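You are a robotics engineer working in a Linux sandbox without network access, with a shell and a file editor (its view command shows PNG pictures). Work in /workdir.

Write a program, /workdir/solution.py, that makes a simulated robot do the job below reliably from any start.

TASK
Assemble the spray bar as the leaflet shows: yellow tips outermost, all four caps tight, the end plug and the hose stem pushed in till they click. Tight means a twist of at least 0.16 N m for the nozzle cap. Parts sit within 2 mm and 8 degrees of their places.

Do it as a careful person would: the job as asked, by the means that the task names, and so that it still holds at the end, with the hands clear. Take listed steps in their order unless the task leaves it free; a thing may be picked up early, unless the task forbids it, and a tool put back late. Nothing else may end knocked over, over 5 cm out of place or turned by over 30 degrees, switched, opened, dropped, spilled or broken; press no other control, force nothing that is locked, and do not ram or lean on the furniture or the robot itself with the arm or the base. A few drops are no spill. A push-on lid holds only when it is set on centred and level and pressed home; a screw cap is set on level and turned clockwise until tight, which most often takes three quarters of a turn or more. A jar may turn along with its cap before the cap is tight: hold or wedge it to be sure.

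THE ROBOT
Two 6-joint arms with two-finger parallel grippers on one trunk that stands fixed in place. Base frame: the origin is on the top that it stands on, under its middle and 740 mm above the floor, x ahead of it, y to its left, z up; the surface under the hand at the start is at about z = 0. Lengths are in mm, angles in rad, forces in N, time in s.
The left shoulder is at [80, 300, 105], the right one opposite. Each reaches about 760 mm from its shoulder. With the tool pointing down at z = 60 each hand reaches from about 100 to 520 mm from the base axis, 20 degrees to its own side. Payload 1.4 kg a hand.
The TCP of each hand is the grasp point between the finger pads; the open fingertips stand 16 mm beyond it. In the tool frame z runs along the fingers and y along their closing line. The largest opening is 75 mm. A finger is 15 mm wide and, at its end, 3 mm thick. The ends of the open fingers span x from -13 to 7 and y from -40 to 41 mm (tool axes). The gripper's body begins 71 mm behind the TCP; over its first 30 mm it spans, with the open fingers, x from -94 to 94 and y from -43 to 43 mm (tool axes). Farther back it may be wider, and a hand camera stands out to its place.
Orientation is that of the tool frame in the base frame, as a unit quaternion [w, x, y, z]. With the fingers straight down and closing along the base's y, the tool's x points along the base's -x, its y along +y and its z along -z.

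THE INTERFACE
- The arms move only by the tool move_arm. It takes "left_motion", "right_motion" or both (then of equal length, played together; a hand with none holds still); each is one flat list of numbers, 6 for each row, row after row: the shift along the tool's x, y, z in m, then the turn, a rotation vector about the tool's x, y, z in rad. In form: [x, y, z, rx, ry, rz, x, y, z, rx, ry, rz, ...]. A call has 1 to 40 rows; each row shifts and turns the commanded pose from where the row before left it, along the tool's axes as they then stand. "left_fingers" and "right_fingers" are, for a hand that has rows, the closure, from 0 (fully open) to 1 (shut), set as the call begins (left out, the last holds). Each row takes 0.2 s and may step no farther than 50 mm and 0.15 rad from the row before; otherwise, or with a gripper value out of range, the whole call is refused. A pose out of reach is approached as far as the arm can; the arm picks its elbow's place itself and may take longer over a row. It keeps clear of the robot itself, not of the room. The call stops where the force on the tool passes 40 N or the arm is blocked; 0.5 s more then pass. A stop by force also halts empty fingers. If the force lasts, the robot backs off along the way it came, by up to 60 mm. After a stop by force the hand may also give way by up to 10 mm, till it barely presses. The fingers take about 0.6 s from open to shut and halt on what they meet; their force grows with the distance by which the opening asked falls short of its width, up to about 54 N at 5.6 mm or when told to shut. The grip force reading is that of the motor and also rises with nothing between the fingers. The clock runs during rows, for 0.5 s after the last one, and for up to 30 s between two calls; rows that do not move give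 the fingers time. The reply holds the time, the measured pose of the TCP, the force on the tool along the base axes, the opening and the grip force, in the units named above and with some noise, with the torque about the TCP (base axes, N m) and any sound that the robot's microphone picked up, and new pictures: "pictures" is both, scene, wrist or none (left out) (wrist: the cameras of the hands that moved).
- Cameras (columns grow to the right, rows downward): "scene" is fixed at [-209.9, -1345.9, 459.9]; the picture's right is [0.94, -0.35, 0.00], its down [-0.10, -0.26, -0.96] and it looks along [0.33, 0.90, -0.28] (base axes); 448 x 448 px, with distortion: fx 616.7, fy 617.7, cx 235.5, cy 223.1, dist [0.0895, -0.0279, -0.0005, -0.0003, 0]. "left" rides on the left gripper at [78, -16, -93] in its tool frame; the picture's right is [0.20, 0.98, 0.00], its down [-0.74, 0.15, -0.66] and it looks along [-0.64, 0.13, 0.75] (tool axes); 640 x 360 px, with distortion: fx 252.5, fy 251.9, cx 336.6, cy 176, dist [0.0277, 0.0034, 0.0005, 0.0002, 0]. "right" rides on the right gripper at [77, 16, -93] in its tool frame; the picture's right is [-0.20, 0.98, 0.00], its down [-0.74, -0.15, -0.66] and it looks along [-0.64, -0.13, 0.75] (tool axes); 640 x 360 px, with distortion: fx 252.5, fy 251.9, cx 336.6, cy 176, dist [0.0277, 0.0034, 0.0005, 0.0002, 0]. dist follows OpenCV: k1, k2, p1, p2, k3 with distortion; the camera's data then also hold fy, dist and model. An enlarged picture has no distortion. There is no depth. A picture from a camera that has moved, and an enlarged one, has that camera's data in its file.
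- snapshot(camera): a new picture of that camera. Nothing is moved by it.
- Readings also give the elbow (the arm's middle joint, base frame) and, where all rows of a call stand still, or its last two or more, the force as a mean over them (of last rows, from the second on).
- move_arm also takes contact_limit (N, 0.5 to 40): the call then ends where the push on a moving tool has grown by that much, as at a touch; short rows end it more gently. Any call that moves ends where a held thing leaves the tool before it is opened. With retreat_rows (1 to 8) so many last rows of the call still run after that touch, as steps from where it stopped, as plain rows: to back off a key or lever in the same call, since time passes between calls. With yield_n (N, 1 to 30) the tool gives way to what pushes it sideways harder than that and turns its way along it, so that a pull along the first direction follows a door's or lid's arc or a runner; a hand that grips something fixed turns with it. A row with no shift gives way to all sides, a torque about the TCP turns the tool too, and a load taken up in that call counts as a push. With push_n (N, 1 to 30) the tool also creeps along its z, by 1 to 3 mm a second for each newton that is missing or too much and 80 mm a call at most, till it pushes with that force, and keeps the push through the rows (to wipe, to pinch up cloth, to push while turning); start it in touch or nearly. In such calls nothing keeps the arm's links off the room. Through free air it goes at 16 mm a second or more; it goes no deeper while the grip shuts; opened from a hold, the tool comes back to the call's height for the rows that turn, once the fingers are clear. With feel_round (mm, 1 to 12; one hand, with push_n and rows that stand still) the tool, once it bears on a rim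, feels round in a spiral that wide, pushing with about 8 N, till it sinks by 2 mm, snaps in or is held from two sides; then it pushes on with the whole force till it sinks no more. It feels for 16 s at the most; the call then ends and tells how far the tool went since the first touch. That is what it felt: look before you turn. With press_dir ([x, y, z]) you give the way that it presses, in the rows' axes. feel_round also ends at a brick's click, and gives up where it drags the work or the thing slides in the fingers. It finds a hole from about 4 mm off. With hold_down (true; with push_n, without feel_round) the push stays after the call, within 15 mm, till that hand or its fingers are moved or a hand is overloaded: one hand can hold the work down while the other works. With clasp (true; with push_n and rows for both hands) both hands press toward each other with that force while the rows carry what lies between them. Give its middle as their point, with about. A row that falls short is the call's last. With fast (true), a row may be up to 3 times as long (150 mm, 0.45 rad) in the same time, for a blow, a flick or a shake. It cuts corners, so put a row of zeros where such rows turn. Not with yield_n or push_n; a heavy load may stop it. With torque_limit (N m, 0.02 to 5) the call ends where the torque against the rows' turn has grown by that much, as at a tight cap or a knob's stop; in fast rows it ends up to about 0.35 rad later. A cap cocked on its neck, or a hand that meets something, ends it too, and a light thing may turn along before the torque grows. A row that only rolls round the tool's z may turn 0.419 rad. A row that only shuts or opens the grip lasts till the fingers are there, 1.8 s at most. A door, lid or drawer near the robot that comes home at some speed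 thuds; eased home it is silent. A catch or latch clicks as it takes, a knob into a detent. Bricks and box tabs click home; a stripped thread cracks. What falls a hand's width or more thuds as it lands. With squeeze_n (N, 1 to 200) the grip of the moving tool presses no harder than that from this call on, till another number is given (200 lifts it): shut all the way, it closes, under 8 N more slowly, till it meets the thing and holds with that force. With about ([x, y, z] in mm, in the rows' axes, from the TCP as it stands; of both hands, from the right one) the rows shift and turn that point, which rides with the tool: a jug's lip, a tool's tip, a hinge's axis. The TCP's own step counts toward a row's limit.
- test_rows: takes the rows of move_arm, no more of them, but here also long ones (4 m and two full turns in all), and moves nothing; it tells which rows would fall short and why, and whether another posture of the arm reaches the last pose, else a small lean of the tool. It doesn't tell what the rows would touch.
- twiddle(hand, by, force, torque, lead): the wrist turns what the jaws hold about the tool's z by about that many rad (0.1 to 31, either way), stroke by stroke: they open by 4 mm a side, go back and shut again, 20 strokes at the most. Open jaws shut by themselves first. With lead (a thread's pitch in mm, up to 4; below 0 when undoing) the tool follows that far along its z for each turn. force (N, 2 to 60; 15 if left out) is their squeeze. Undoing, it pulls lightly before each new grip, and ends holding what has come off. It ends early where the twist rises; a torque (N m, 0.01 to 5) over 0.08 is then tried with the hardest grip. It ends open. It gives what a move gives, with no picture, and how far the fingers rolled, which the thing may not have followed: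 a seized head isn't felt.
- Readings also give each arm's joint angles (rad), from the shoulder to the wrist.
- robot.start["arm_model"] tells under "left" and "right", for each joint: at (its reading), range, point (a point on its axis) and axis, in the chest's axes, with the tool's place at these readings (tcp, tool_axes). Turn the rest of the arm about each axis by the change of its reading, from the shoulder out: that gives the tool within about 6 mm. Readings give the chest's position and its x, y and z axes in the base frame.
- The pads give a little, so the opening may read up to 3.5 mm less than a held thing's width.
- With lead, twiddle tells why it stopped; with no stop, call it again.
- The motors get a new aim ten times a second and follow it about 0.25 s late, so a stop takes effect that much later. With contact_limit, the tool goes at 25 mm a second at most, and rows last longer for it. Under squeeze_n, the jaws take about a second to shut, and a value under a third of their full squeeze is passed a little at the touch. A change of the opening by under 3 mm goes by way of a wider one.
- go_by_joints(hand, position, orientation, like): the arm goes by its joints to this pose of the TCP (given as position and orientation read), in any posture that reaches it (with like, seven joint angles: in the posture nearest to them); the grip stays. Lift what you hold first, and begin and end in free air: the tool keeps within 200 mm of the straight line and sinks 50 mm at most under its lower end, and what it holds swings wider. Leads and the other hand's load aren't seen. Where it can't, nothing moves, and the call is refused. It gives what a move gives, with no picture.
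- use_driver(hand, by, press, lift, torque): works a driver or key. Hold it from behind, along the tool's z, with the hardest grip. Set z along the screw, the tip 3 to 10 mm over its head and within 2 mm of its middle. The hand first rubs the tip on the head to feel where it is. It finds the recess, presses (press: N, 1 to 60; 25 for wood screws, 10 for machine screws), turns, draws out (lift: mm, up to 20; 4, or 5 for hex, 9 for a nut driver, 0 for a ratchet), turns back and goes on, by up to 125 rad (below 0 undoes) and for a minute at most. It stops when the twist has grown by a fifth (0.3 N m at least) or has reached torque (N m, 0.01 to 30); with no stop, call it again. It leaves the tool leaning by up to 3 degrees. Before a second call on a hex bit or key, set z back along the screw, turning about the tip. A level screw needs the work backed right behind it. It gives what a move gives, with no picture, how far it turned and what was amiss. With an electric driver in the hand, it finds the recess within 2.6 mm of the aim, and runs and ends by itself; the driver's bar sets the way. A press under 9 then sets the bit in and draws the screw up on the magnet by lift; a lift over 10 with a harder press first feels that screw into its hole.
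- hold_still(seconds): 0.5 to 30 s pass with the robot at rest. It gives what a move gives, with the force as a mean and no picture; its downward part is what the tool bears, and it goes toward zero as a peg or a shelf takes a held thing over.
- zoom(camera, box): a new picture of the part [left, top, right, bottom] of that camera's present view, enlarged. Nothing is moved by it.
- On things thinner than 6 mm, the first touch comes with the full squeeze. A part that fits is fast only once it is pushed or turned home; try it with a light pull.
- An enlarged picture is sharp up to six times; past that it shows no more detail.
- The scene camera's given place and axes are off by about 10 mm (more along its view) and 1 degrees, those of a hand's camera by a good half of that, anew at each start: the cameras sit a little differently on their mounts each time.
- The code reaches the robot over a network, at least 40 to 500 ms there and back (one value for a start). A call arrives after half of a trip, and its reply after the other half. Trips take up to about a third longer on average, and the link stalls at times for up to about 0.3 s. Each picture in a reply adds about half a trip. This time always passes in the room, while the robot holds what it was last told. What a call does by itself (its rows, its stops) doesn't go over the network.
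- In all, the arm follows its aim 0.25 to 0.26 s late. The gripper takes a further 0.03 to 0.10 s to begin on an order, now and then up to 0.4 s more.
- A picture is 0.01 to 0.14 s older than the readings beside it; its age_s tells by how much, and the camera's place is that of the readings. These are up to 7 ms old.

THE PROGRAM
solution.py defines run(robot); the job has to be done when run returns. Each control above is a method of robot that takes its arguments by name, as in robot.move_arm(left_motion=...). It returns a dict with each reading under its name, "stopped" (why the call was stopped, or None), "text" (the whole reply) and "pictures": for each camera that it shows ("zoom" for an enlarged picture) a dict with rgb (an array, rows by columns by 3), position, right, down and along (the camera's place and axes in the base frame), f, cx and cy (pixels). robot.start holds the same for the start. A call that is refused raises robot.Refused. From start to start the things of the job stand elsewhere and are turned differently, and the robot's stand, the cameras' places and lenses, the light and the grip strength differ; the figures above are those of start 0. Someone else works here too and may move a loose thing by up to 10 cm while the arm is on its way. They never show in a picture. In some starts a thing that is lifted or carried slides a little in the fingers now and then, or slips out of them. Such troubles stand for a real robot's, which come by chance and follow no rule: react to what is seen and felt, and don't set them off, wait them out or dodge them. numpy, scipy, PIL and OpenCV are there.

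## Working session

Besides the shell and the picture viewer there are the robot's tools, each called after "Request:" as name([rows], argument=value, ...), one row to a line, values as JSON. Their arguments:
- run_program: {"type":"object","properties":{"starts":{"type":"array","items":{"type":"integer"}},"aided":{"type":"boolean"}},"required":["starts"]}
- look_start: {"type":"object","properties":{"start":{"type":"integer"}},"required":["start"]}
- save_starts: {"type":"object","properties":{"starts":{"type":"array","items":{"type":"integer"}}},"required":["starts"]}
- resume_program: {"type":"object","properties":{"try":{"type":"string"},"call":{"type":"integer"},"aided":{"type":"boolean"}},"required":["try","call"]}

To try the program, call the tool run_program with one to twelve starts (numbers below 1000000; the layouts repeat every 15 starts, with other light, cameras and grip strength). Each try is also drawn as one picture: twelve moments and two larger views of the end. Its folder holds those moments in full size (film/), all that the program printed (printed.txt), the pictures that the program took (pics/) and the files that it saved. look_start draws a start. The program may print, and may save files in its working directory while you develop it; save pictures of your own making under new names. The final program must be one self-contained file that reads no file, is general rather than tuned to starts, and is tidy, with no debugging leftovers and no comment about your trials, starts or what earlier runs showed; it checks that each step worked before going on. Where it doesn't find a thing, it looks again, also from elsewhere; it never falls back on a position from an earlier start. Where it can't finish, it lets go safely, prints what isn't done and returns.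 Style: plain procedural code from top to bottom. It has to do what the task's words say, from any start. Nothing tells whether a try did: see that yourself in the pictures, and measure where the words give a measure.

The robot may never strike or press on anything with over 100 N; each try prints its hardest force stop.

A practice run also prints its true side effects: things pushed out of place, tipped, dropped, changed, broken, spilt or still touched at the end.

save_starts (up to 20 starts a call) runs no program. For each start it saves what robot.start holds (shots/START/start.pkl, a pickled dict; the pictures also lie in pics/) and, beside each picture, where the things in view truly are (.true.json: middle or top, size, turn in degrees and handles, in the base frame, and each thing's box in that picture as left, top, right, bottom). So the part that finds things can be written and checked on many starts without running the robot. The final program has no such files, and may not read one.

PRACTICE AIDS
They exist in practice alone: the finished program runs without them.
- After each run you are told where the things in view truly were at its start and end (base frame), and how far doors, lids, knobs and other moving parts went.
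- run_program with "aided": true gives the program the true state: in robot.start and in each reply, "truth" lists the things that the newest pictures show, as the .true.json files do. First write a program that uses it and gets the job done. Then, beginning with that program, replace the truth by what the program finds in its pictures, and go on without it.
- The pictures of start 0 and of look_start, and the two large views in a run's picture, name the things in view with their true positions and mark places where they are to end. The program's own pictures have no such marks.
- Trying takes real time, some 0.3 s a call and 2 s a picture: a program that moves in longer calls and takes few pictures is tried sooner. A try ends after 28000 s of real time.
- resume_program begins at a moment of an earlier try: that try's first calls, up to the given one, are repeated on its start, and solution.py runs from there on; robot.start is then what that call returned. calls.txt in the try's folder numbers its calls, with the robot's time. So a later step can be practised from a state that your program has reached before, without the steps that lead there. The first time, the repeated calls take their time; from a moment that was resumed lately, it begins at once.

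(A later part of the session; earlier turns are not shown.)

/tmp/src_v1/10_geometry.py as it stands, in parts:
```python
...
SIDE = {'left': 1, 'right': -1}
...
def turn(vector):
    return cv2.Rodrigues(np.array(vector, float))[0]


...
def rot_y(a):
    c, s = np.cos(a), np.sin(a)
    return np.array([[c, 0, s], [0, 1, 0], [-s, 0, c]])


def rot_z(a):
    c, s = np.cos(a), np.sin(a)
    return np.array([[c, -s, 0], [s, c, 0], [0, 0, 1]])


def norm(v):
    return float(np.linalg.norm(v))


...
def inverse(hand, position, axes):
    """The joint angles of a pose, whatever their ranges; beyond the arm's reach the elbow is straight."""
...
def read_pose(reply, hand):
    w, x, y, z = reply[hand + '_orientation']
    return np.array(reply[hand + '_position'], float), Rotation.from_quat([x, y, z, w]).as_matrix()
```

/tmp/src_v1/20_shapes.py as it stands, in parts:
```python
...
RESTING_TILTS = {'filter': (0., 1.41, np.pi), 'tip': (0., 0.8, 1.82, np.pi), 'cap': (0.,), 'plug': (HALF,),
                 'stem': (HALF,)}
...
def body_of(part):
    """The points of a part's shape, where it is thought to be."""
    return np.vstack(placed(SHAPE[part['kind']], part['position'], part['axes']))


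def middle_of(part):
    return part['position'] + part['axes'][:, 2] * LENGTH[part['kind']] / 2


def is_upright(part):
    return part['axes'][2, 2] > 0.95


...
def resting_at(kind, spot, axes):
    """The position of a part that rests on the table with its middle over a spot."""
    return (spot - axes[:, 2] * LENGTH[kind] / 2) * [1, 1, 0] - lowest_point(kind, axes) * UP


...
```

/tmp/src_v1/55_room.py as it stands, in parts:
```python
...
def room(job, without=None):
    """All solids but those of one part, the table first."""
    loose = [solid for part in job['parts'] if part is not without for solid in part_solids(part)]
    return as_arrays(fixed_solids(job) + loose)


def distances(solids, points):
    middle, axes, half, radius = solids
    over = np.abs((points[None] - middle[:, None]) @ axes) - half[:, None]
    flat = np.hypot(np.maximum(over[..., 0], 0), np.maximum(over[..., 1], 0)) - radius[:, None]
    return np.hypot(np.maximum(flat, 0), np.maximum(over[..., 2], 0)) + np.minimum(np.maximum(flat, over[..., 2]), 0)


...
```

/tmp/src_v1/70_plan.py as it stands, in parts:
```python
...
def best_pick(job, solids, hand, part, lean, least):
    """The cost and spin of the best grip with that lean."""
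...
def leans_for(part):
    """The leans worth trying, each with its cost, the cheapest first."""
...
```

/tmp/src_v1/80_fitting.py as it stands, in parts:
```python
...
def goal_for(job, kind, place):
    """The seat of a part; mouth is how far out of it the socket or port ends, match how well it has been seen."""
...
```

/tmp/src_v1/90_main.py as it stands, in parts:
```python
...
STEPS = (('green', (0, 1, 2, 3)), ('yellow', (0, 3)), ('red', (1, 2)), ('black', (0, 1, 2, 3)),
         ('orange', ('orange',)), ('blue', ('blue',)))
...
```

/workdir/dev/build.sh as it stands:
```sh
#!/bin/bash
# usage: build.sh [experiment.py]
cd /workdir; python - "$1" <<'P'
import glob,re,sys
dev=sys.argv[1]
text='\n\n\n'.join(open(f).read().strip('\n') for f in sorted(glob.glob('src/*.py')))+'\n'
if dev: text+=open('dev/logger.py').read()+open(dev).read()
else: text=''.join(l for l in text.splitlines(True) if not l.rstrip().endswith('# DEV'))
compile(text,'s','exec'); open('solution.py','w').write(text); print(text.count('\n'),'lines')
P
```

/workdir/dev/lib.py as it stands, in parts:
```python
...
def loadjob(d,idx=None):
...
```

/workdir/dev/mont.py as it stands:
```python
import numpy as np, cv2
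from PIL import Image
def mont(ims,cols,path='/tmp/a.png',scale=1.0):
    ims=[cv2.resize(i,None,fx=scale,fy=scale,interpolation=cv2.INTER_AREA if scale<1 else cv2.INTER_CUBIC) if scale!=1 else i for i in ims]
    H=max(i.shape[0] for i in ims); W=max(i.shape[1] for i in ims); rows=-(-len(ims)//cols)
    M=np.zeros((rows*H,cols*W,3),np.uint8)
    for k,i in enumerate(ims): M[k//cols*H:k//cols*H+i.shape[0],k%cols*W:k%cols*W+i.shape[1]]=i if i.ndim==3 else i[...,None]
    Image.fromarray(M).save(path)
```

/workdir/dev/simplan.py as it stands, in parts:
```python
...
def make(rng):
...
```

View /tmp/m.png

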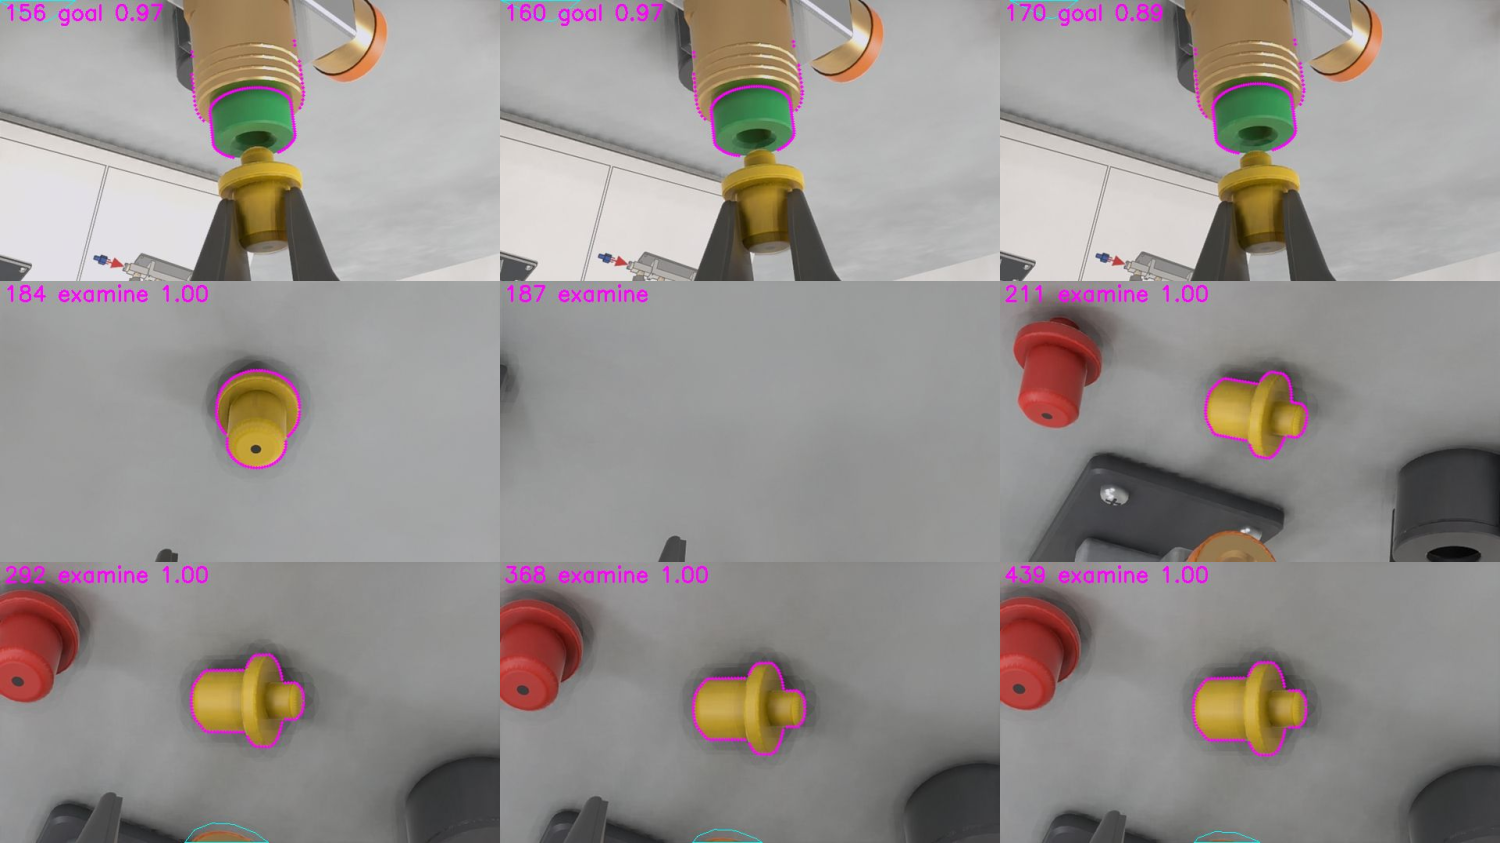

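```bash
cd /workdir; cat > dev/simmoved.py <<'E'
import sys
exec(open('/workdir/dev/simplan.py').read().split("if __name__")[0])
def case(seed):
    rng=np.random.default_rng(seed); job=make(rng); k=rng.integers(14); order=[(c,p) for c,ps in STEPS for p in ps]
    for part,(c,pl) in zip(job['parts'][:k],order):
        g=goal_for(job,part['kind'],pl); part.update(position=g['position'],axes=g['axes'],place=pl)
    part=job['parts'][k]; kind=part['kind']; solids=[c[1:] for c in room(job,part)]; p0=middle_of(part)
    while True:
        a=rng.uniform(0,6.28); p=p0+rng.uniform(40,100)*np.array([np.cos(a),np.sin(a),0])
        tilt=RESTING_TILTS[kind][0]
        if kind=='filter' and rng.random()<0.7: tilt=1.41
        if kind=='tip' and rng.random()<0.7: tilt=1.82
        axes=rot_z(rng.uniform(0,6.28))@rot_y(tilt); part.update(position=resting_at(kind,p,axes),axes=axes)
        gap=distances(solids,body_of(part)).min()
        if gap>3 and min(norm(p[:2]-[60,y]) for y in(300,-300))<560 and norm(p[:2])>100: break
    return job,part,gap
def pickable(job,part,least):
    solids=room(job,part)
    return any(best_pick(job,solids,h,part,lean,least)[0]<np.inf for c,lean in leans_for(part) for h in SIDE)
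if __name__=='__main__':
  for seed in range(int(sys.argv[1]),int(sys.argv[2])):
    job,part,gap=case(seed)
    ok=next((l for l in (2.,0.,-2.) if pickable(job,part,l)),None)
    alone=ok is None and pickable(dict(job,parts=[p for p in job['parts'] if p['place'] is not None]),part,-2.)
    print(seed,part['kind'],'up' if is_upright(part) else 'lie',ok,alone,round(gap),'x,dy',(middle_of(part)-job['bar'][0]*[0,1,0])[:2].round(),'y',round(middle_of(part)[1]),part['axes'][:2,2].round(1),flush=True)
E
(OMP_NUM_THREADS=1 timeout 400 python dev/simmoved.py 0 600 > /tmp/sp0.txt 2>&1 &) ; OMP_NUM_THREADS=1 timeout 400 python dev/simmoved.py 600 1200 > /tmp/sp1.txt 2>&1; sleep 5; cat /tmp/sp0.txt /tmp/sp1.txt > /tmp/moved0.txt; wc -l /tmp/moved0.txt; awk '{print $2,$3,$4,$5}' /tmp/moved0.txt | sort | uniq -c; grep None /tmp/moved0.txt | head -70
```

```text
1200 /tmp/moved0.txt
      1 cap up -2.0 False
      1 cap up 0.0 False
    341 cap up 2.0 False
      3 cap up None False
      4 filter lie -2.0 False
      5 filter lie 0.0 False
    227 filter lie 2.0 False
      2 filter lie None False
      1 filter lie None True
    100 filter up 2.0 False
     85 plug lie 2.0 False
      2 plug lie None False
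      1 stem lie 0.0 False
     79 stem lie 2.0 False
      3 stem lie None False
      2 tip lie -2.0 False
      9 tip lie 0.0 False
    221 tip lie 2.0 False
      3 tip lie None False
      1 tip lie None True
      1 tip up -2.0 False
      1 tip up 0.0 False
    105 tip up 2.0 False
      2 tip up None False
56 plug lie None False 8 x,dy [348. 150.] y 308 [ 1.  -0.1]
89 tip lie None False 10 x,dy [338. 149.] y 202 [ 0.8 -0.5]
106 cap up None False 6 x,dy [144. -36.] y 302 [0. 0.]
208 stem lie None False 8 x,dy [ 336. -147.] y 171 [-0.9 -0.3]
217 tip up None False 6 x,dy [327. 143.] y 394 [0. 0.]
223 tip lie None False 10 x,dy [182.  69.] y 340 [0.9 0.2]
329 stem lie None False 16 x,dy [ 325. -179.] y -362 [ 0.8 -0.6]
342 stem lie None False 9 x,dy [ 321. -155.] y -86 [ 0.8 -0.6]
501 tip lie None True 5 x,dy [414.  33.] y 380 [-1.  0.]
580 cap up None False 6 x,dy [327. 145.] y -173 [0. 0.]
722 filter lie None False 17 x,dy [357. 171.] y 150 [ 0.7 -0.7]
729 tip up None False 8 x,dy [ 345. -158.] y -47 [0. 0.]
1043 tip lie None False 10 x,dy [351. 152.] y -81 [ 0.5 -0.8]
1063 filter lie None False 9 x,dy [ 340. -162.] y 161 [0.5 0.8]
1134 cap up None False 10 x,dy [149. 270.] y 285 [0. 0.]
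1177 plug lie None False 15 x,dy [353. 179.] y -41 [ 0.5 -0.9]
1199 filter lie None True 9 x,dy [316. 152.] y 485 [-0.7 -0.7]
```

```bash
cd /workdir; cat > /tmp/t114.py <<'E'
exec(open('/workdir/dev/lib.py').read())
L,V,job=loadjob('035_start114',idx=[])
np.set_printoptions(precision=3,suppress=True,linewidth=200)
def track(L,h,a,b):
    cmd=read_pose(L[0][2],h)
    for i,(n,k,r) in enumerate(L[:b+1]):
        if n=='move_arm' and h+'_motion' in k:
            p,R=cmd
            for row in np.reshape(k[h+'_motion'],(-1,6)): p,R=p+R@row[:3]*1000,R@turn(row[3:])
            q0=inverse(h,*read_pose(prev,h)); q1=inverse(h,*read_pose(r,h))
            P,A=read_pose(prev,h)
            for row in np.reshape(k[h+'_motion'],(-1,6)): P,A=P+A@row[:3]*1000,A@turn(row[3:])
            if i>=a: print(i,'want',(inverse(h,P,A)-q0),'got',q1-q0,'F',r[h+'_force'],'M',r[h+'_moment'],'q',q1.round(2))
        if h+'_position' in r: prev=r
track(L,'right',135,137); track(L,'right',153,172)
E
python /tmp/t114.py | cut -c1-220
```

```text
135 want [ 0.006  0.004  0.057 -0.064 -0.002  0.007] got [ 0.01  -0.005  0.065 -0.071  0.004  0.008] F [-1.4, -0.8, -0.7] M [-0.02, 0.02, 0.05] q [ 0.44  0.12  1.71  1.16  1.46 -0.59]
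137 want [ 0.     0.003  0.052 -0.054  0.     0.   ] got [-0.001  0.003  0.04  -0.043  0.     0.002] F [1.9, 0.4, 3.2] M [0.0, 0.05, 0.01] q [ 0.44  0.12  1.75  1.12  1.46 -0.59]
153 want [ 0.006  0.009  0.065 -0.078  0.003  0.005] got [ 0.003  0.016  0.052 -0.065  0.005  0.002] F [-0.1, -1.0, 0.0] M [-0.04, -0.01, 0.04] q [ 0.87  0.27  1.62  0.62  1.45 -0.12]
155 want [ 0.003 -0.003  0.005 -0.007  0.     0.004] got [ 0.004 -0.     0.009 -0.01   0.002  0.003] F [0.3, 0.7, 1.2] M [-0.03, 0.01, 0.01] q [ 0.88  0.27  1.63  0.62  1.45 -0.12]
157 want [ 0.     0.005  0.036 -0.041  0.     0.   ] got [ 0.002 -0.001  0.018 -0.027  0.001  0.003] F [2.2, 1.1, 4.0] M [-0.02, 0.01, -0.02] q [ 0.88  0.27  1.64  0.59  1.45 -0.12]
158 want [-0.    -0.003 -0.025  0.028 -0.    -0.   ] got [-0.    -0.001  0.001  0.005  0.    -0.001] F [0.3, -0.9, 0.1] M [0.0, -0.02, 0.0] q [ 0.88  0.27  1.64  0.59  1.45 -0.12]
159 want [-0.    -0.003 -0.027  0.03  -0.    -0.   ] got [-0.001 -0.    -0.023  0.028  0.001  0.002] F [-0.1, -0.9, -0.5] M [0.06, 0.01, 0.0] q [ 0.88  0.27  1.62  0.62  1.45 -0.12]
161 want [ 0.     0.005  0.041 -0.047  0.     0.   ] got [ 0.001  0.     0.025 -0.032  0.    -0.   ] F [0.8, 1.0, 1.7] M [0.05, 0.01, 0.04] q [ 0.88  0.27  1.65  0.59  1.45 -0.12]
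162 want [-0.    -0.004 -0.034  0.038 -0.    -0.   ] got [-0.     0.001 -0.021  0.028  0.002 -0.   ] F [-1.0, -1.0, -0.7] M [-0.01, -0.04, 0.03] q [ 0.88  0.27  1.62  0.62  1.46 -0.12]
163 want [-0.    -0.002 -0.019  0.021 -0.    -0.   ] got [ 0.    -0.001 -0.016  0.016  0.     0.   ] F [-2.0, -1.9, -0.9] M [0.03, -0.05, 0.04] q [ 0.88  0.27  1.61  0.63  1.46 -0.12]
165 want [-0.002  0.007  0.001 -0.009 -0.003 -0.   ] got [-0.005  0.004 -0.012  0.002 -0.009 -0.003] F [1.2, -1.2, -0.3] M [0.03, 0.02, 0.04] q [ 0.87  0.28  1.6   0.64  1.45 -0.12]
167 want [ 0.003  0.003  0.013 -0.011  0.004  0.001] got [ 0.004  0.002  0.018 -0.019  0.003  0.001] F [-1.1, -1.3, -0.5] M [0.02, 0.0, -0.02] q [ 0.88  0.28  1.62  0.62  1.45 -0.12]
169 want [-0.002  0.    -0.004  0.007 -0.001 -0.002] got [-0.002  0.    -0.003  0.01  -0.    -0.004] F [1.7, 0.6, 0.3] M [-0.05, 0.01, 0.02] q [ 0.87  0.28  1.61  0.63  1.45 -0.12]
171 want [ 0.     0.005  0.042 -0.047  0.     0.   ] got [ 0.002 -0.006  0.036 -0.042  0.001  0.001] F [0.5, -0.4, 3.5] M [0.0, 0.01, 0.02] q [ 0.88  0.27  1.65  0.58  1.45 -0.12]
172 want [-0.    -0.004 -0.035  0.038 -0.    -0.   ] got [-0.     0.005 -0.019  0.022 -0.001  0.001] F [-1.2, -1.3, 0.0] M [0.03, 0.02, 0.02] q [ 0.88  0.28  1.63  0.61  1.45 -0.12]
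```

```bash
cd /workdir; dev/build.sh; cmp solution.py /tmp/final_v1.py && echo same; wc -l solution.py src/*.py; ls runs | tail -5
```

```text
2139 lines
same
  2139 solution.py
   126 src/10_geometry.py
   101 src/20_shapes.py
   154 src/30_pictures.py
    33 src/35_spots.py
    55 src/40_calibration.py
   136 src/45_map.py
    97 src/50_motion.py
   158 src/55_room.py
    61 src/60_survey.py
   163 src/62_find.py
   155 src/65_identify.py
   254 src/70_plan.py
   205 src/75_handle.py
   302 src/80_fitting.py
   168 src/90_main.py
  4307 total
035_start110
035_start111
035_start112
035_start113
035_start114
```

```bash
cd /workdir; cat src/70_plan.py src/75_handle.py
```

```text
# ---------------------------------------------------------------- planning a grip
# A grip is the pose of the tool in the part's frame: a spin about the part's axis and a lean about the closing line.
# A goal is the pose that a part is to take, the way out of it, and how far along that way the part enters.
# least is the smallest gap to other things that a plan may leave.

# Where along the part the fingers hold it, its width there, and how far toward its leading end they may reach.
HOLD = {'filter': (26., 17.5, 23.), 'ring': (26., 17.5, -9.), 'tip': (15., 12., 11.), 'flange': (7.4, 17.5, -9.),
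        'cap': (13., 30., 6.), 'plug': (24., 23., 16.), 'stem': (24., 23., 16.)}
FINGER_END = np.array([(5.4, 0, 16), (-6.3, 0, 16), (-13.8, 0, 6)])    # its corners, in the tool's frame
SPINS = np.arange(24) * np.pi / 12
USUAL_LEAN = 0.15
BETWEEN_ARMS = np.array([200., 0., 0.])


def hold_of(part, lean):
    """Fingers that lean far hold a filter right across its ring, a tip by its flange; this only serves to move it."""
    if part['kind'] == 'filter' and abs(lean) > 0.6:
        return 'ring'
    return 'flange' if part['kind'] == 'tip' and not -0.75 < lean < 1.6 else part['kind']


def tool_on(part, spin, lean, floor=1.5):
    """The pose of the tool that holds the part where it now is, the fingertips at least floor mm over the table."""
    along, width, limit = HOLD[hold_of(part, lean)]
    axes = tool_axes(spin, lean)
    position = along * UP - axes @ [0., 0., 11.]
    position += UP * max(0., limit - (FINGER_END @ axes.T + position)[:, 2].min())
    position, axes = part['position'] + part['axes'] @ position, part['axes'] @ axes
    corners = np.vstack([FINGER_END + [0, side * (width / 2 + 6), 0] for side in (-1, 1)])
    return position + UP * max(0., ground_under(part) + floor - (corners @ axes.T + position)[:, 2].min()), axes


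def in_hand_for(part, spin, lean):
    return relative(tool_on(part, spin, lean), (part['position'], part['axes'] @ rot_z(spin)))


def wing_angle(part, spin):
    """How far a grip is turned from the one that has a cap's wings midway between the fingers."""
    return abs(wrap(spin, np.pi)) if part['kind'] == 'cap' and part['known'] else 0.


def opening_for(part, spin, lean):
    return max(HOLD[hold_of(part, lean)][1], 42 * np.sin(wing_angle(part, spin) + 0.1)) + 12.


def grip_cost(part, spin, lean):
    """What speaks against a grip in itself: a cap's wings in the way, or a hold with the very fingertips."""
    position, axes = in_hand_for(part, spin, lean)
    depth = 16 - (position + HOLD[hold_of(part, lean)][0] * axes[:, 2])[2]
    wings = np.interp(wing_angle(part, spin), (0, 0.55, 0.8, 1.3, HALF), (0, 0.55, 6, 6, 4))
    return wings + 0.6 * max(0., 4 - depth) ** 2 * (not is_upright(part))


def clears_body(job, hand, path):
    """Whether the robot's body and its other arm leave this arm room along these joint angles."""
    rows = rows_along(hand, path[:-1:len(path) // 35 + 1] + path[-1:])
    return 'would meet' not in job['robot'].test_rows(**{hand + '_motion': rows.ravel().tolist()})['text']


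def is_allowed(job, hand, position, axes):
    """Whether the hand may take a pose; close to the robot's body only the robot can tell."""
    if position[0] > 125 and norm((position - arm_foot(hand))[:2]) > 190:
        return True
    park(job, OTHER[hand])
    q = joints_for(job, hand, position, axes)
    if clears_body(job, hand, way_to(job, hand, q, 0.)):
        return True
    job['refused'][hand].append(q)
    return False


def column_cost(job, solids, hand, poses, balls, least):
    """What speaks against taking the tool through these poses; infinite if it is out of reach or too tight."""
    if (balls[:, :3] @ poses[0][1][2] + poses[0][0][2] - 1.36 * balls[:, 3]).min() < -3:
        return np.inf
    path, gap, above_table = [], np.inf, [column[1:] for column in solids]
    for position, axes in poses:
        path.append(joints_for(job, hand, position, axes, 0.035))
        if path[-1] is None:
            return np.inf
    if any(np.abs(path[0] - q).max() < 0.08 for q in job['refused'][hand]):
        return np.inf
    for q in path:
        gap = min(gap, arm_clearance(job, above_table, hand, q, balls))
        if gap < least:
            return np.inf
    room_left = min(np.minimum(q - JOINT_LOW, JOINT_HIGH - q).min() for q in path)
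    bend = min(q[2] for q in path) - STRAIGHT
    return 4 * np.exp(-gap / 3) + np.exp(-gap / 12) + np.exp(-room_left / 0.06) + 8 * np.exp(-bend / 0.2)


def misses_near(job, point):
    return [axes for place, axes in job['misses'] if norm((place - point)[:2]) < 25]


def sight_cost(job, solids, hand, pose, point):
    """What speaks against looking at a point from this pose: things in the way, and failures from there before."""
    camera = pose[0] + pose[1] @ CAMERA_PLACE[hand]
    line = point + np.outer(np.arange(14, 110, 6), unit(camera - point))
    failures = sum(np.exp(-norm(turn_vector(axes.T @ pose[1])) / 0.5) for axes in misses_near(job, point))
    gap = distances(solids, line).min()
    return 2 * max(0., 1 - gap / 7) + 1.5 * max(0., -gap) + 3 * failures


def best_pick(job, solids, hand, part, lean, least):
    """The cost and spin of the best grip with that lean."""
    options = []
    for spin in SPINS:
        axes = part['axes'] @ tool_axes(spin, lean)
        if axes[2, 2] > -0.6 or abs(axes[2, 1]) > 0.52:
            continue
        position = tool_on(part, spin, lean)[0] - min(0., ground_under(part)) * UP
        column = [(position + rise * UP, axes) for rise in (0, 12, 25, 45)]
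        cost = column_cost(job, solids, hand, column, hand_balls(hand, opening_for(part, spin, lean)), least)
        if cost < np.inf:
            cost += 3 * abs(axes[2, 1]) + grip_cost(part, spin, lean)
            cost += sight_cost(job, solids, hand, (position + 15 * UP, axes), middle_of(part) + 4 * UP)
            options.append((cost, spin, column[0]))
    return next((option[:2] for option in sorted(options) if is_allowed(job, hand, *option[2])), (np.inf, 0.))


def setting_poses(goal, in_hand, spin):
    """The tool's poses from just short of the part's seat back to where it waits before going in."""
    return [holding_at(in_hand, goal['position'] + back * goal['out'], goal['axes'] @ rot_z(spin))
            for back in (2, goal['entry'] + 5, goal['entry'] + 18)]


def best_setting(job, solids, hand, kind, goal, in_hand, least):
    """The cost and spin of the best way to set a held part at its goal.

    It is hard to line up a part that the camera sees end-on, or whose goal shows only between narrow fingers."""
    balls, best = hand_balls(hand, HOLD[kind][1] + 8), (np.inf, 0.)
    for spin in SPINS:
        poses = setting_poses(goal, in_hand, spin)
        roll = abs(poses[0][1][2, 1])
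        if poses[0][1][2, 2] > -0.25 or roll > 0.52 or 2 * roll > best[0]:
            continue
        cost = 2 * roll + column_cost(job, solids, hand, poses, balls, least)
        if cost < best[0]:
            cost += sight_cost(job, solids, hand, poses[1], goal['position'] + (goal['entry'] + 4) * goal['out'])
            best = min(best, (cost, spin))
    end_on = np.exp(-(angle_between(CAMERA_PLACE[hand] - in_hand[0], in_hand[1][:, 2]) / 0.33) ** 2)
    narrow = HOLD[kind][1] < 20 and in_hand[1][0, 2] > 0.55
    return best[0] + (10 * end_on + 7 * narrow) * (goal['place'] is not None), best[1]


def leans_for(part):
    """The leans worth trying, each with its cost, the cheapest first."""
    if is_upright(part):
        return [(3 * abs(lean - USUAL_LEAN), lean) for lean in (USUAL_LEAN, 0.3, 0., 0.45, -0.2, 0.6)]
    tilt = angle_between(part['axes'][:, 2], UP)
    return sorted((2 * abs(lean - USUAL_LEAN), wrap(lean + side * tilt)) for side in (-1, 1)
                  for lean in (USUAL_LEAN, 0.35, 0.55, 0.7, 0.8, -0.1, -0.3, -0.45, -0.58))


def cheaper(plan, other):
    return other if other['cost'] < plan['cost'] else plan


def plan_move(job, part, goals, least):
    """The cheapest way for one hand to take the part to one of the goals."""
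    solids, best = room(job, part), dict(cost=np.inf)
    for lean_cost, lean in leans_for(part):
        for hand in SIDE:
            if lean_cost + 1 >= best['cost'] or hold_of(part, lean) == 'flange':
                continue
            cost, spin = best_pick(job, solids, hand, part, lean, least)
            in_hand = in_hand_for(part, spin, lean)
            for goal in goals:
                total = lean_cost + cost + norm(goal['position'] - part['position']) / 200
                if total + 0.5 < best['cost']:
                    total += best_setting(job, solids, hand, part['kind'], goal, in_hand, least)[0]
                    best = cheaper(best, dict(cost=total, hand=hand, spin=spin, lean=lean, goal=goal))
    return best


def table_goals(job, part, tilt, near):
    """Poses at this tilt on free parts of the table, those nearest to a point first."""
    spots = np.array([(x, y, 12.) for x in range(130, 460, 40) for y in range(-420, 421, 40)])
    gaps = distances([column[1:] for column in room(job, part)], spots).min(0)
    chosen = []
    for spot in sorted(spots[gaps > 42], key=lambda spot: norm(spot - near)):
        if all(norm(spot - other) > 60 for other in chosen):
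            chosen.append(spot)
            for axes in attitudes_at(tilt, 12):
                yield dict(place=None, position=resting_at(part['kind'], spot, axes), axes=axes, out=UP, entry=10.)


def halfway(part, goal):
    """A point between a part, its goal and where both arms reach best."""
    return (part['position'] + goal['position'] + BETWEEN_ARMS) / 3


def plan_relay(job, part, goals, least):
    """The cheapest way to lay the part where a second grip takes it to a goal, or else nearer to both arms."""
    solids, kind = room(job, part), part['kind']
    rests = min(RESTING_TILTS[kind], key=lambda tilt: abs(np.cos(tilt) - part['axes'][2, 2]))
    tilt = min(rests, 2.)
    model = dict(part, position=-lowest_point(kind, rot_y(tilt)) * UP, axes=rot_y(tilt), known=False)
    firsts, seconds = [], []
    for hand in SIDE:
        picks = [(best_pick(job, solids, hand, part, lean, least), cost, lean) for cost, lean in leans_for(part)]
        picks = sorted((cost + pick[0], hand, pick[1], lean) for pick, cost, lean in picks if pick[0] < np.inf)
        firsts += picks if rests > tilt else picks[:2]
        grips = []
        for cost, lean in leans_for(model):
            if hold_of(part, lean) != 'flange':
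                in_hand = in_hand_for(dict(model, axes=np.eye(3)), 0., lean)
                cost += min(best_setting(job, solids, hand, kind, goal, in_hand, least)[0] for goal in goals)
                grips.append((cost, hand, lean))
        seconds += [grip for grip in sorted(grips)[:4] if grip[0] < np.inf]
    best, found = dict(cost=np.inf), 0
    for goal in table_goals(job, part, tilt, halfway(part, goals[0])):
        there = dict(model, position=goal['position'], axes=goal['axes'])
        onward = min([cost + best_pick(job, solids, hand, there, lean, least)[0] for cost, hand, lean in seconds]
                     + [30 + norm(goal['position'] - BETWEEN_ARMS) / 30])
        for cost, hand, spin, lean in firsts:
            if cost + onward < best['cost']:
                cost += onward + best_setting(job, solids, hand, kind, goal, in_hand_for(part, spin, lean), least)[0]
                best = cheaper(best, dict(cost=cost, hand=hand, spin=spin, lean=lean, goal=goal))
        found += best['cost'] < 30
        if found > (60 if tilt else 5):
            break
    return best


def plan_for(job, part, goals):
    """The plan for a part: straight to a goal where that is easy, else by way of the table; None if there is none."""
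    if part['kind'] == 'filter' and not is_upright(part):
        # Held from the side, it would skid off its socket: stand it up first.
        goals = list(itertools.islice(table_goals(job, part, 0., halfway(part, goals[0])), 6)) or goals
    best = dict(cost=np.inf)
    for least in (2., 0., -2.):
        best = cheaper(best, plan_move(job, part, goals, least))
        if best['cost'] > 11 and part['known']:
            best = cheaper(best, plan_relay(job, part, goals, least))
        if best['cost'] < 11:
            break
    return best if best['cost'] < np.inf else None


def viewpoint(job, part):
    """The hand and pose from which the part is best seen."""
    solids, options = room(job), []
    for hand, spin, lean, back in itertools.product(SIDE, SPINS, (USUAL_LEAN, 0.5, 0.85), (0., 50.)):
        axes = tool_axes(spin, lean)
        pose = middle_of(part) + axes @ [back, 0., -58. - back], axes
        cost = back / 25 + 2 * lean + column_cost(job, solids, hand, [pose], hand_balls(hand, 50.), 6.)
        if cost < np.inf:
            options.append((cost + sight_cost(job, solids, hand, pose, middle_of(part) + 4 * UP), hand, pose))
    options.sort(key=lambda option: option[0])
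    return next(((hand, pose) for _, hand, pose in options if is_allowed(job, hand, *pose)), None)


# ---------------------------------------------------------------- moving one hand

def fingers_to(hand, opening):
    return {hand + '_fingers': float(np.clip(1 - opening / 75, 0, 1))}


def set_fingers(job, hand, opening, **options):
    move(job, **{hand + '_motion': [0.] * 18}, **fingers_to(hand, opening), **options)


def line_to(job, hand, position, axes, step):
    """Joint angles along the straight line from the hand's pose to this one, as far as it is in reach."""
    start, start_axes = hand_pose(job, hand)
    swing = turn_vector(axes @ start_axes.T)
    shares = np.linspace(0, 1, int(max(norm(position - start) / step, norm(swing) / 0.1)) + 2)[1:]
    path = [joints_for(job, hand, start + share * (position - start), turn(share * swing) @ start_axes, -0.15)
            for share in shares]
    return [joints_now(job, hand), *itertools.takewhile(lambda q: q is not None, path)]


def shift_by(job, hand, shift, step=6.):
    position, axes = hand_pose(job, hand)
    return play(job, {hand: line_to(job, hand, position + shift, axes, step)})


def run_up(job, hand, position, axes, way):
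    """Joint angles that end at the pose with every joint moving as it will along way: no slack is left to take up."""
    goal, behind = (joints_for(job, hand, position - back * way, axes, -0.1) for back in (0, 8))
    if goal is None or behind is None:
        return None
    stretch = np.where(goal - behind < -0.001, -1, 1) * np.maximum(np.abs(goal - behind), 0.013)
    return [goal - share * stretch for share in (1, 1, 0.6, 0.3, 0.1, 0)]


def approach(job, hand, position, axes, way):
    """Go to a pose close by."""
    tail = run_up(job, hand, position, axes, way)
    if tail:
        play(job, {hand: sweep(hand, joints_now(job, hand), tail[0]) + tail[1:]})


def is_at(job, hand, q):
    return np.abs(joints_now(job, hand) - q).max() < 0.1


def park(job, hand):
    """Take a hand out of the other one's way; a move that ends early, at a joint's end, is taken up again."""
    for _ in range(3):
        if not is_at(job, hand, sided(hand, PARKED)):
            play(job, {hand: way_to(job, hand, sided(hand, PARKED), job['reply'][hand + '_width'])})


def travel(job, hand, position, axes, way, opening=None, onward=0.):
    """Go to a pose from anywhere, provided that the hand can then go onward along way; tell whether it got there."""
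    park(job, OTHER[hand])
    tail, last = run_up(job, hand, position, axes, way), joints_for(job, hand, position + onward * way, axes, -0.1)
    if tail is None or last is None:
        return False
    for _ in range(3):
        path = way_to(job, hand, tail[0], max(job['reply'][hand + '_width'], opening or 0)) + tail[1:]
        if clears_body(job, hand, path + [last]):
            play(job, {hand: path}, **(fingers_to(hand, opening) if opening else {}))
            if is_at(job, hand, tail[-1]):
                return True
        elif is_at(job, hand, sided(hand, PARKED)):
            break
        else:
            park(job, hand)
    note('REFUSED', position, last)  # DEV
    job['refused'][hand].append(last)
    return False


# ---------------------------------------------------------------- taking and letting go

RISE = 25.    # how far the hand rises from a part that it has let go


def is_holding(job, hand):
    part = job['held'][hand]
    return part is not None and HOLD[part['kind']][1] - 7 < job['reply'][hand + '_width'] < HOLD[part['kind']][1] + 14


def note_miss(job, hand, point):
    job['misses'].append((point, hand_pose(job, hand)[1]))
    note('MISS')  # DEV


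def close_on(job, hand, part, squeeze):
    """Grip the part and note how it sits in the hand; tell whether the fingers met it."""
    set_fingers(job, hand, 0, squeeze_n=squeeze)
    position, axes = relative(hand_pose(job, hand), (part['position'], part['axes']))
    if part['kind'] in ('filter', 'tip'):
        axes = axes @ rot_z(np.arctan2(-axes[1, 0], axes[1, 1]))
    part['in hand'] = position - [0, position[1] + HOLD[part['kind']][0] * axes[1, 2], 0], axes
    job['held'][hand] = part
    note('  gripped', job['reply'][hand + '_width'], job['reply'][hand + '_finger_force'], part['in hand'][0] + HOLD[part['kind']][0] * axes[:, 2])  # DEV
    return is_holding(job, hand)


def let_go(job, hand, rise=RISE):
    part = job['held'][hand]
    set_fingers(job, hand, max(job['reply'][hand + '_width'], HOLD[part['kind']][1]) + 12)
    job['held'][hand] = None
    shift_by(job, hand, rise * UP)


def take(job, part, plan):
    """From above the part: line up, go down, grip and lift. Tells whether the part is in the hand."""
    hand, grip = plan['hand'], (plan['spin'], plan['lean'], -0.5)
    position, axes = tool_on(part, *grip)
    rise = max(6., body_of(part)[:, 2].max() + 4 - (FINGER_END @ axes.T + position)[:, 2].min()) * UP
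    for tries_left in range(4, -1, -1):
        position, axes = tool_on(part, *grip)
        approach(job, hand, position + rise, axes, -UP)
        if not refit(job, hand, part):
            return False
        miss = tool_on(part, *grip)[0] - hand_pose(job, hand)[0]
        note('  pick miss', miss + rise)  # DEV
        if norm(miss[:2]) < (1.3 if tries_left > 1 else 2.5):
            break
    else:
        return False
    for _ in range(2):
        shift_by(job, hand, miss * UP, 3.)
        if not refit(job, hand, part):
            shift_by(job, hand, rise + 15 * UP)
            return False
        miss = tool_on(part, *grip)[0] - hand_pose(job, hand)[0]
        note('  at grip', miss)  # DEV
        if miss[2] > -1.5:
            break
    if close_on(job, hand, part, 30):
        shift_by(job, hand, 45 * UP)
    if not is_holding(job, hand):
        let_go(job, hand)
    return is_holding(job, hand)


def measure_held(job, view, part):
    """Measure how the part sits between the fingers, where it may have slid; tell whether it was made out."""
    hand, layers = view['hand'], layers_of(part['colour'])
    errors, fingers = job['errors'][hand], finger_shape(job['reply'][hand + '_width'])
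    own = dict(view, place=CAMERA_PLACE[hand] + errors[MOUNT], axes=turn(errors[MOUNT_TURN]) @ camera_axes(hand))
    (position, axes), along = part['in hand'], HOLD[part['kind']][0]
    fit = fit_shape(own, layers, position, axes, (1.5, 1., 1.5), (0.015, 0.02, 0.1), 3.5, fingers)
    if fit['match'] < 0.7:
        best = 1.15 * fit['match'] * fit['seen']
        for x, z, tilt in itertools.product((0, -6, 6), (0, -6, 6), (0, -0.3, 0.3)):
            turned = rot_y(tilt) @ axes
            slid = position + along * (axes[:, 2] - turned[:, 2]) + [x, 0, z]
            trial = fit_shape(own, layers, slid, turned, (4., 1., 4.), (0.03, 0.15, 0.2), 5., fingers)
            middle = trial['position'] + along * trial['axes'][:, 2]
            merit = trial['match'] * trial['seen'] * np.exp(-norm(middle - position - along * axes[:, 2]) / 40)
            if merit > best and -16 < middle[0] < 11 and -8 < middle[2] < 22:
                fit, best = trial, merit
    show(own, 'held', [(layers, fit)], fingers)  # DEV
    note('  held', fit['position'] - position, np.degrees(turn_vector(axes.T @ fit['axes'])), round(fit['match'], 2), round(fit['seen']))  # DEV
    if fit['match'] > 0.5:
        part['in hand'] = fit['position'], fit['axes']
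    return fit['match'] > 0.5


def held_pose(job, hand, q=None):
    position, axes = true_hand(hand, job['errors'][hand], joints_now(job, hand) if q is None else q)
    offset, attitude = job['held'][hand]['in hand']
    return position + axes @ offset, axes @ attitude


def carry(job, hand, goal):
    """Take the held part to where it waits before going in; tell whether it got there."""
    part = job['held'][hand]
    for least in (1., 1., 1., -2., -2.):
        cost, spin = best_setting(job, room(job, part), hand, part['kind'], goal, part['in hand'], least)
        waiting = setting_poses(goal, part['in hand'], spin)[2]
        if cost < np.inf and travel(job, hand, *waiting, -goal['out'], onward=goal['entry'] + 16):
            return is_holding(job, hand)
    return False


def lay_down(job, hand, goal):
    """Lower the held part onto the table under it and let go; one that is to stand is not pressed, lest it topple."""
    part = job['held'][hand]
    position, axes = hand_pose(job, hand)
    own, own_axes = held_pose(job, hand)
    swing = turn(np.cross(own_axes[:, 2], goal['axes'][:, 2]))
    approach(job, hand, goal['position'] + 8 * UP + swing @ (position - own), swing @ axes, -UP)
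    own, own_axes = held_pose(job, hand)
    shift_by(job, hand, -(own[2] + lowest_point(part['kind'], own_axes) + (0 if is_upright(goal) else 2)) * UP, 2.5)
    part['position'], part['axes'] = held_pose(job, hand)
    let_go(job, hand, 40.)
    note('laid down', part['position'], part['axes'][:, 2])  # DEV


def put_aside(job, hand):
    """Lay the held part on the nearest free spot that the hand can reach, in whichever way it can rest."""
    part, here = job['held'][hand], hand_pose(job, hand)[0]
    for tilt in RESTING_TILTS[part['kind']]:
        for goal in table_goals(job, part, tilt, here):
            if best_setting(job, room(job, part), hand, part['kind'], goal, part['in hand'], 4.)[0] < 6:
                if carry(job, hand, goal):
                    lay_down(job, hand, goal)
                return
```

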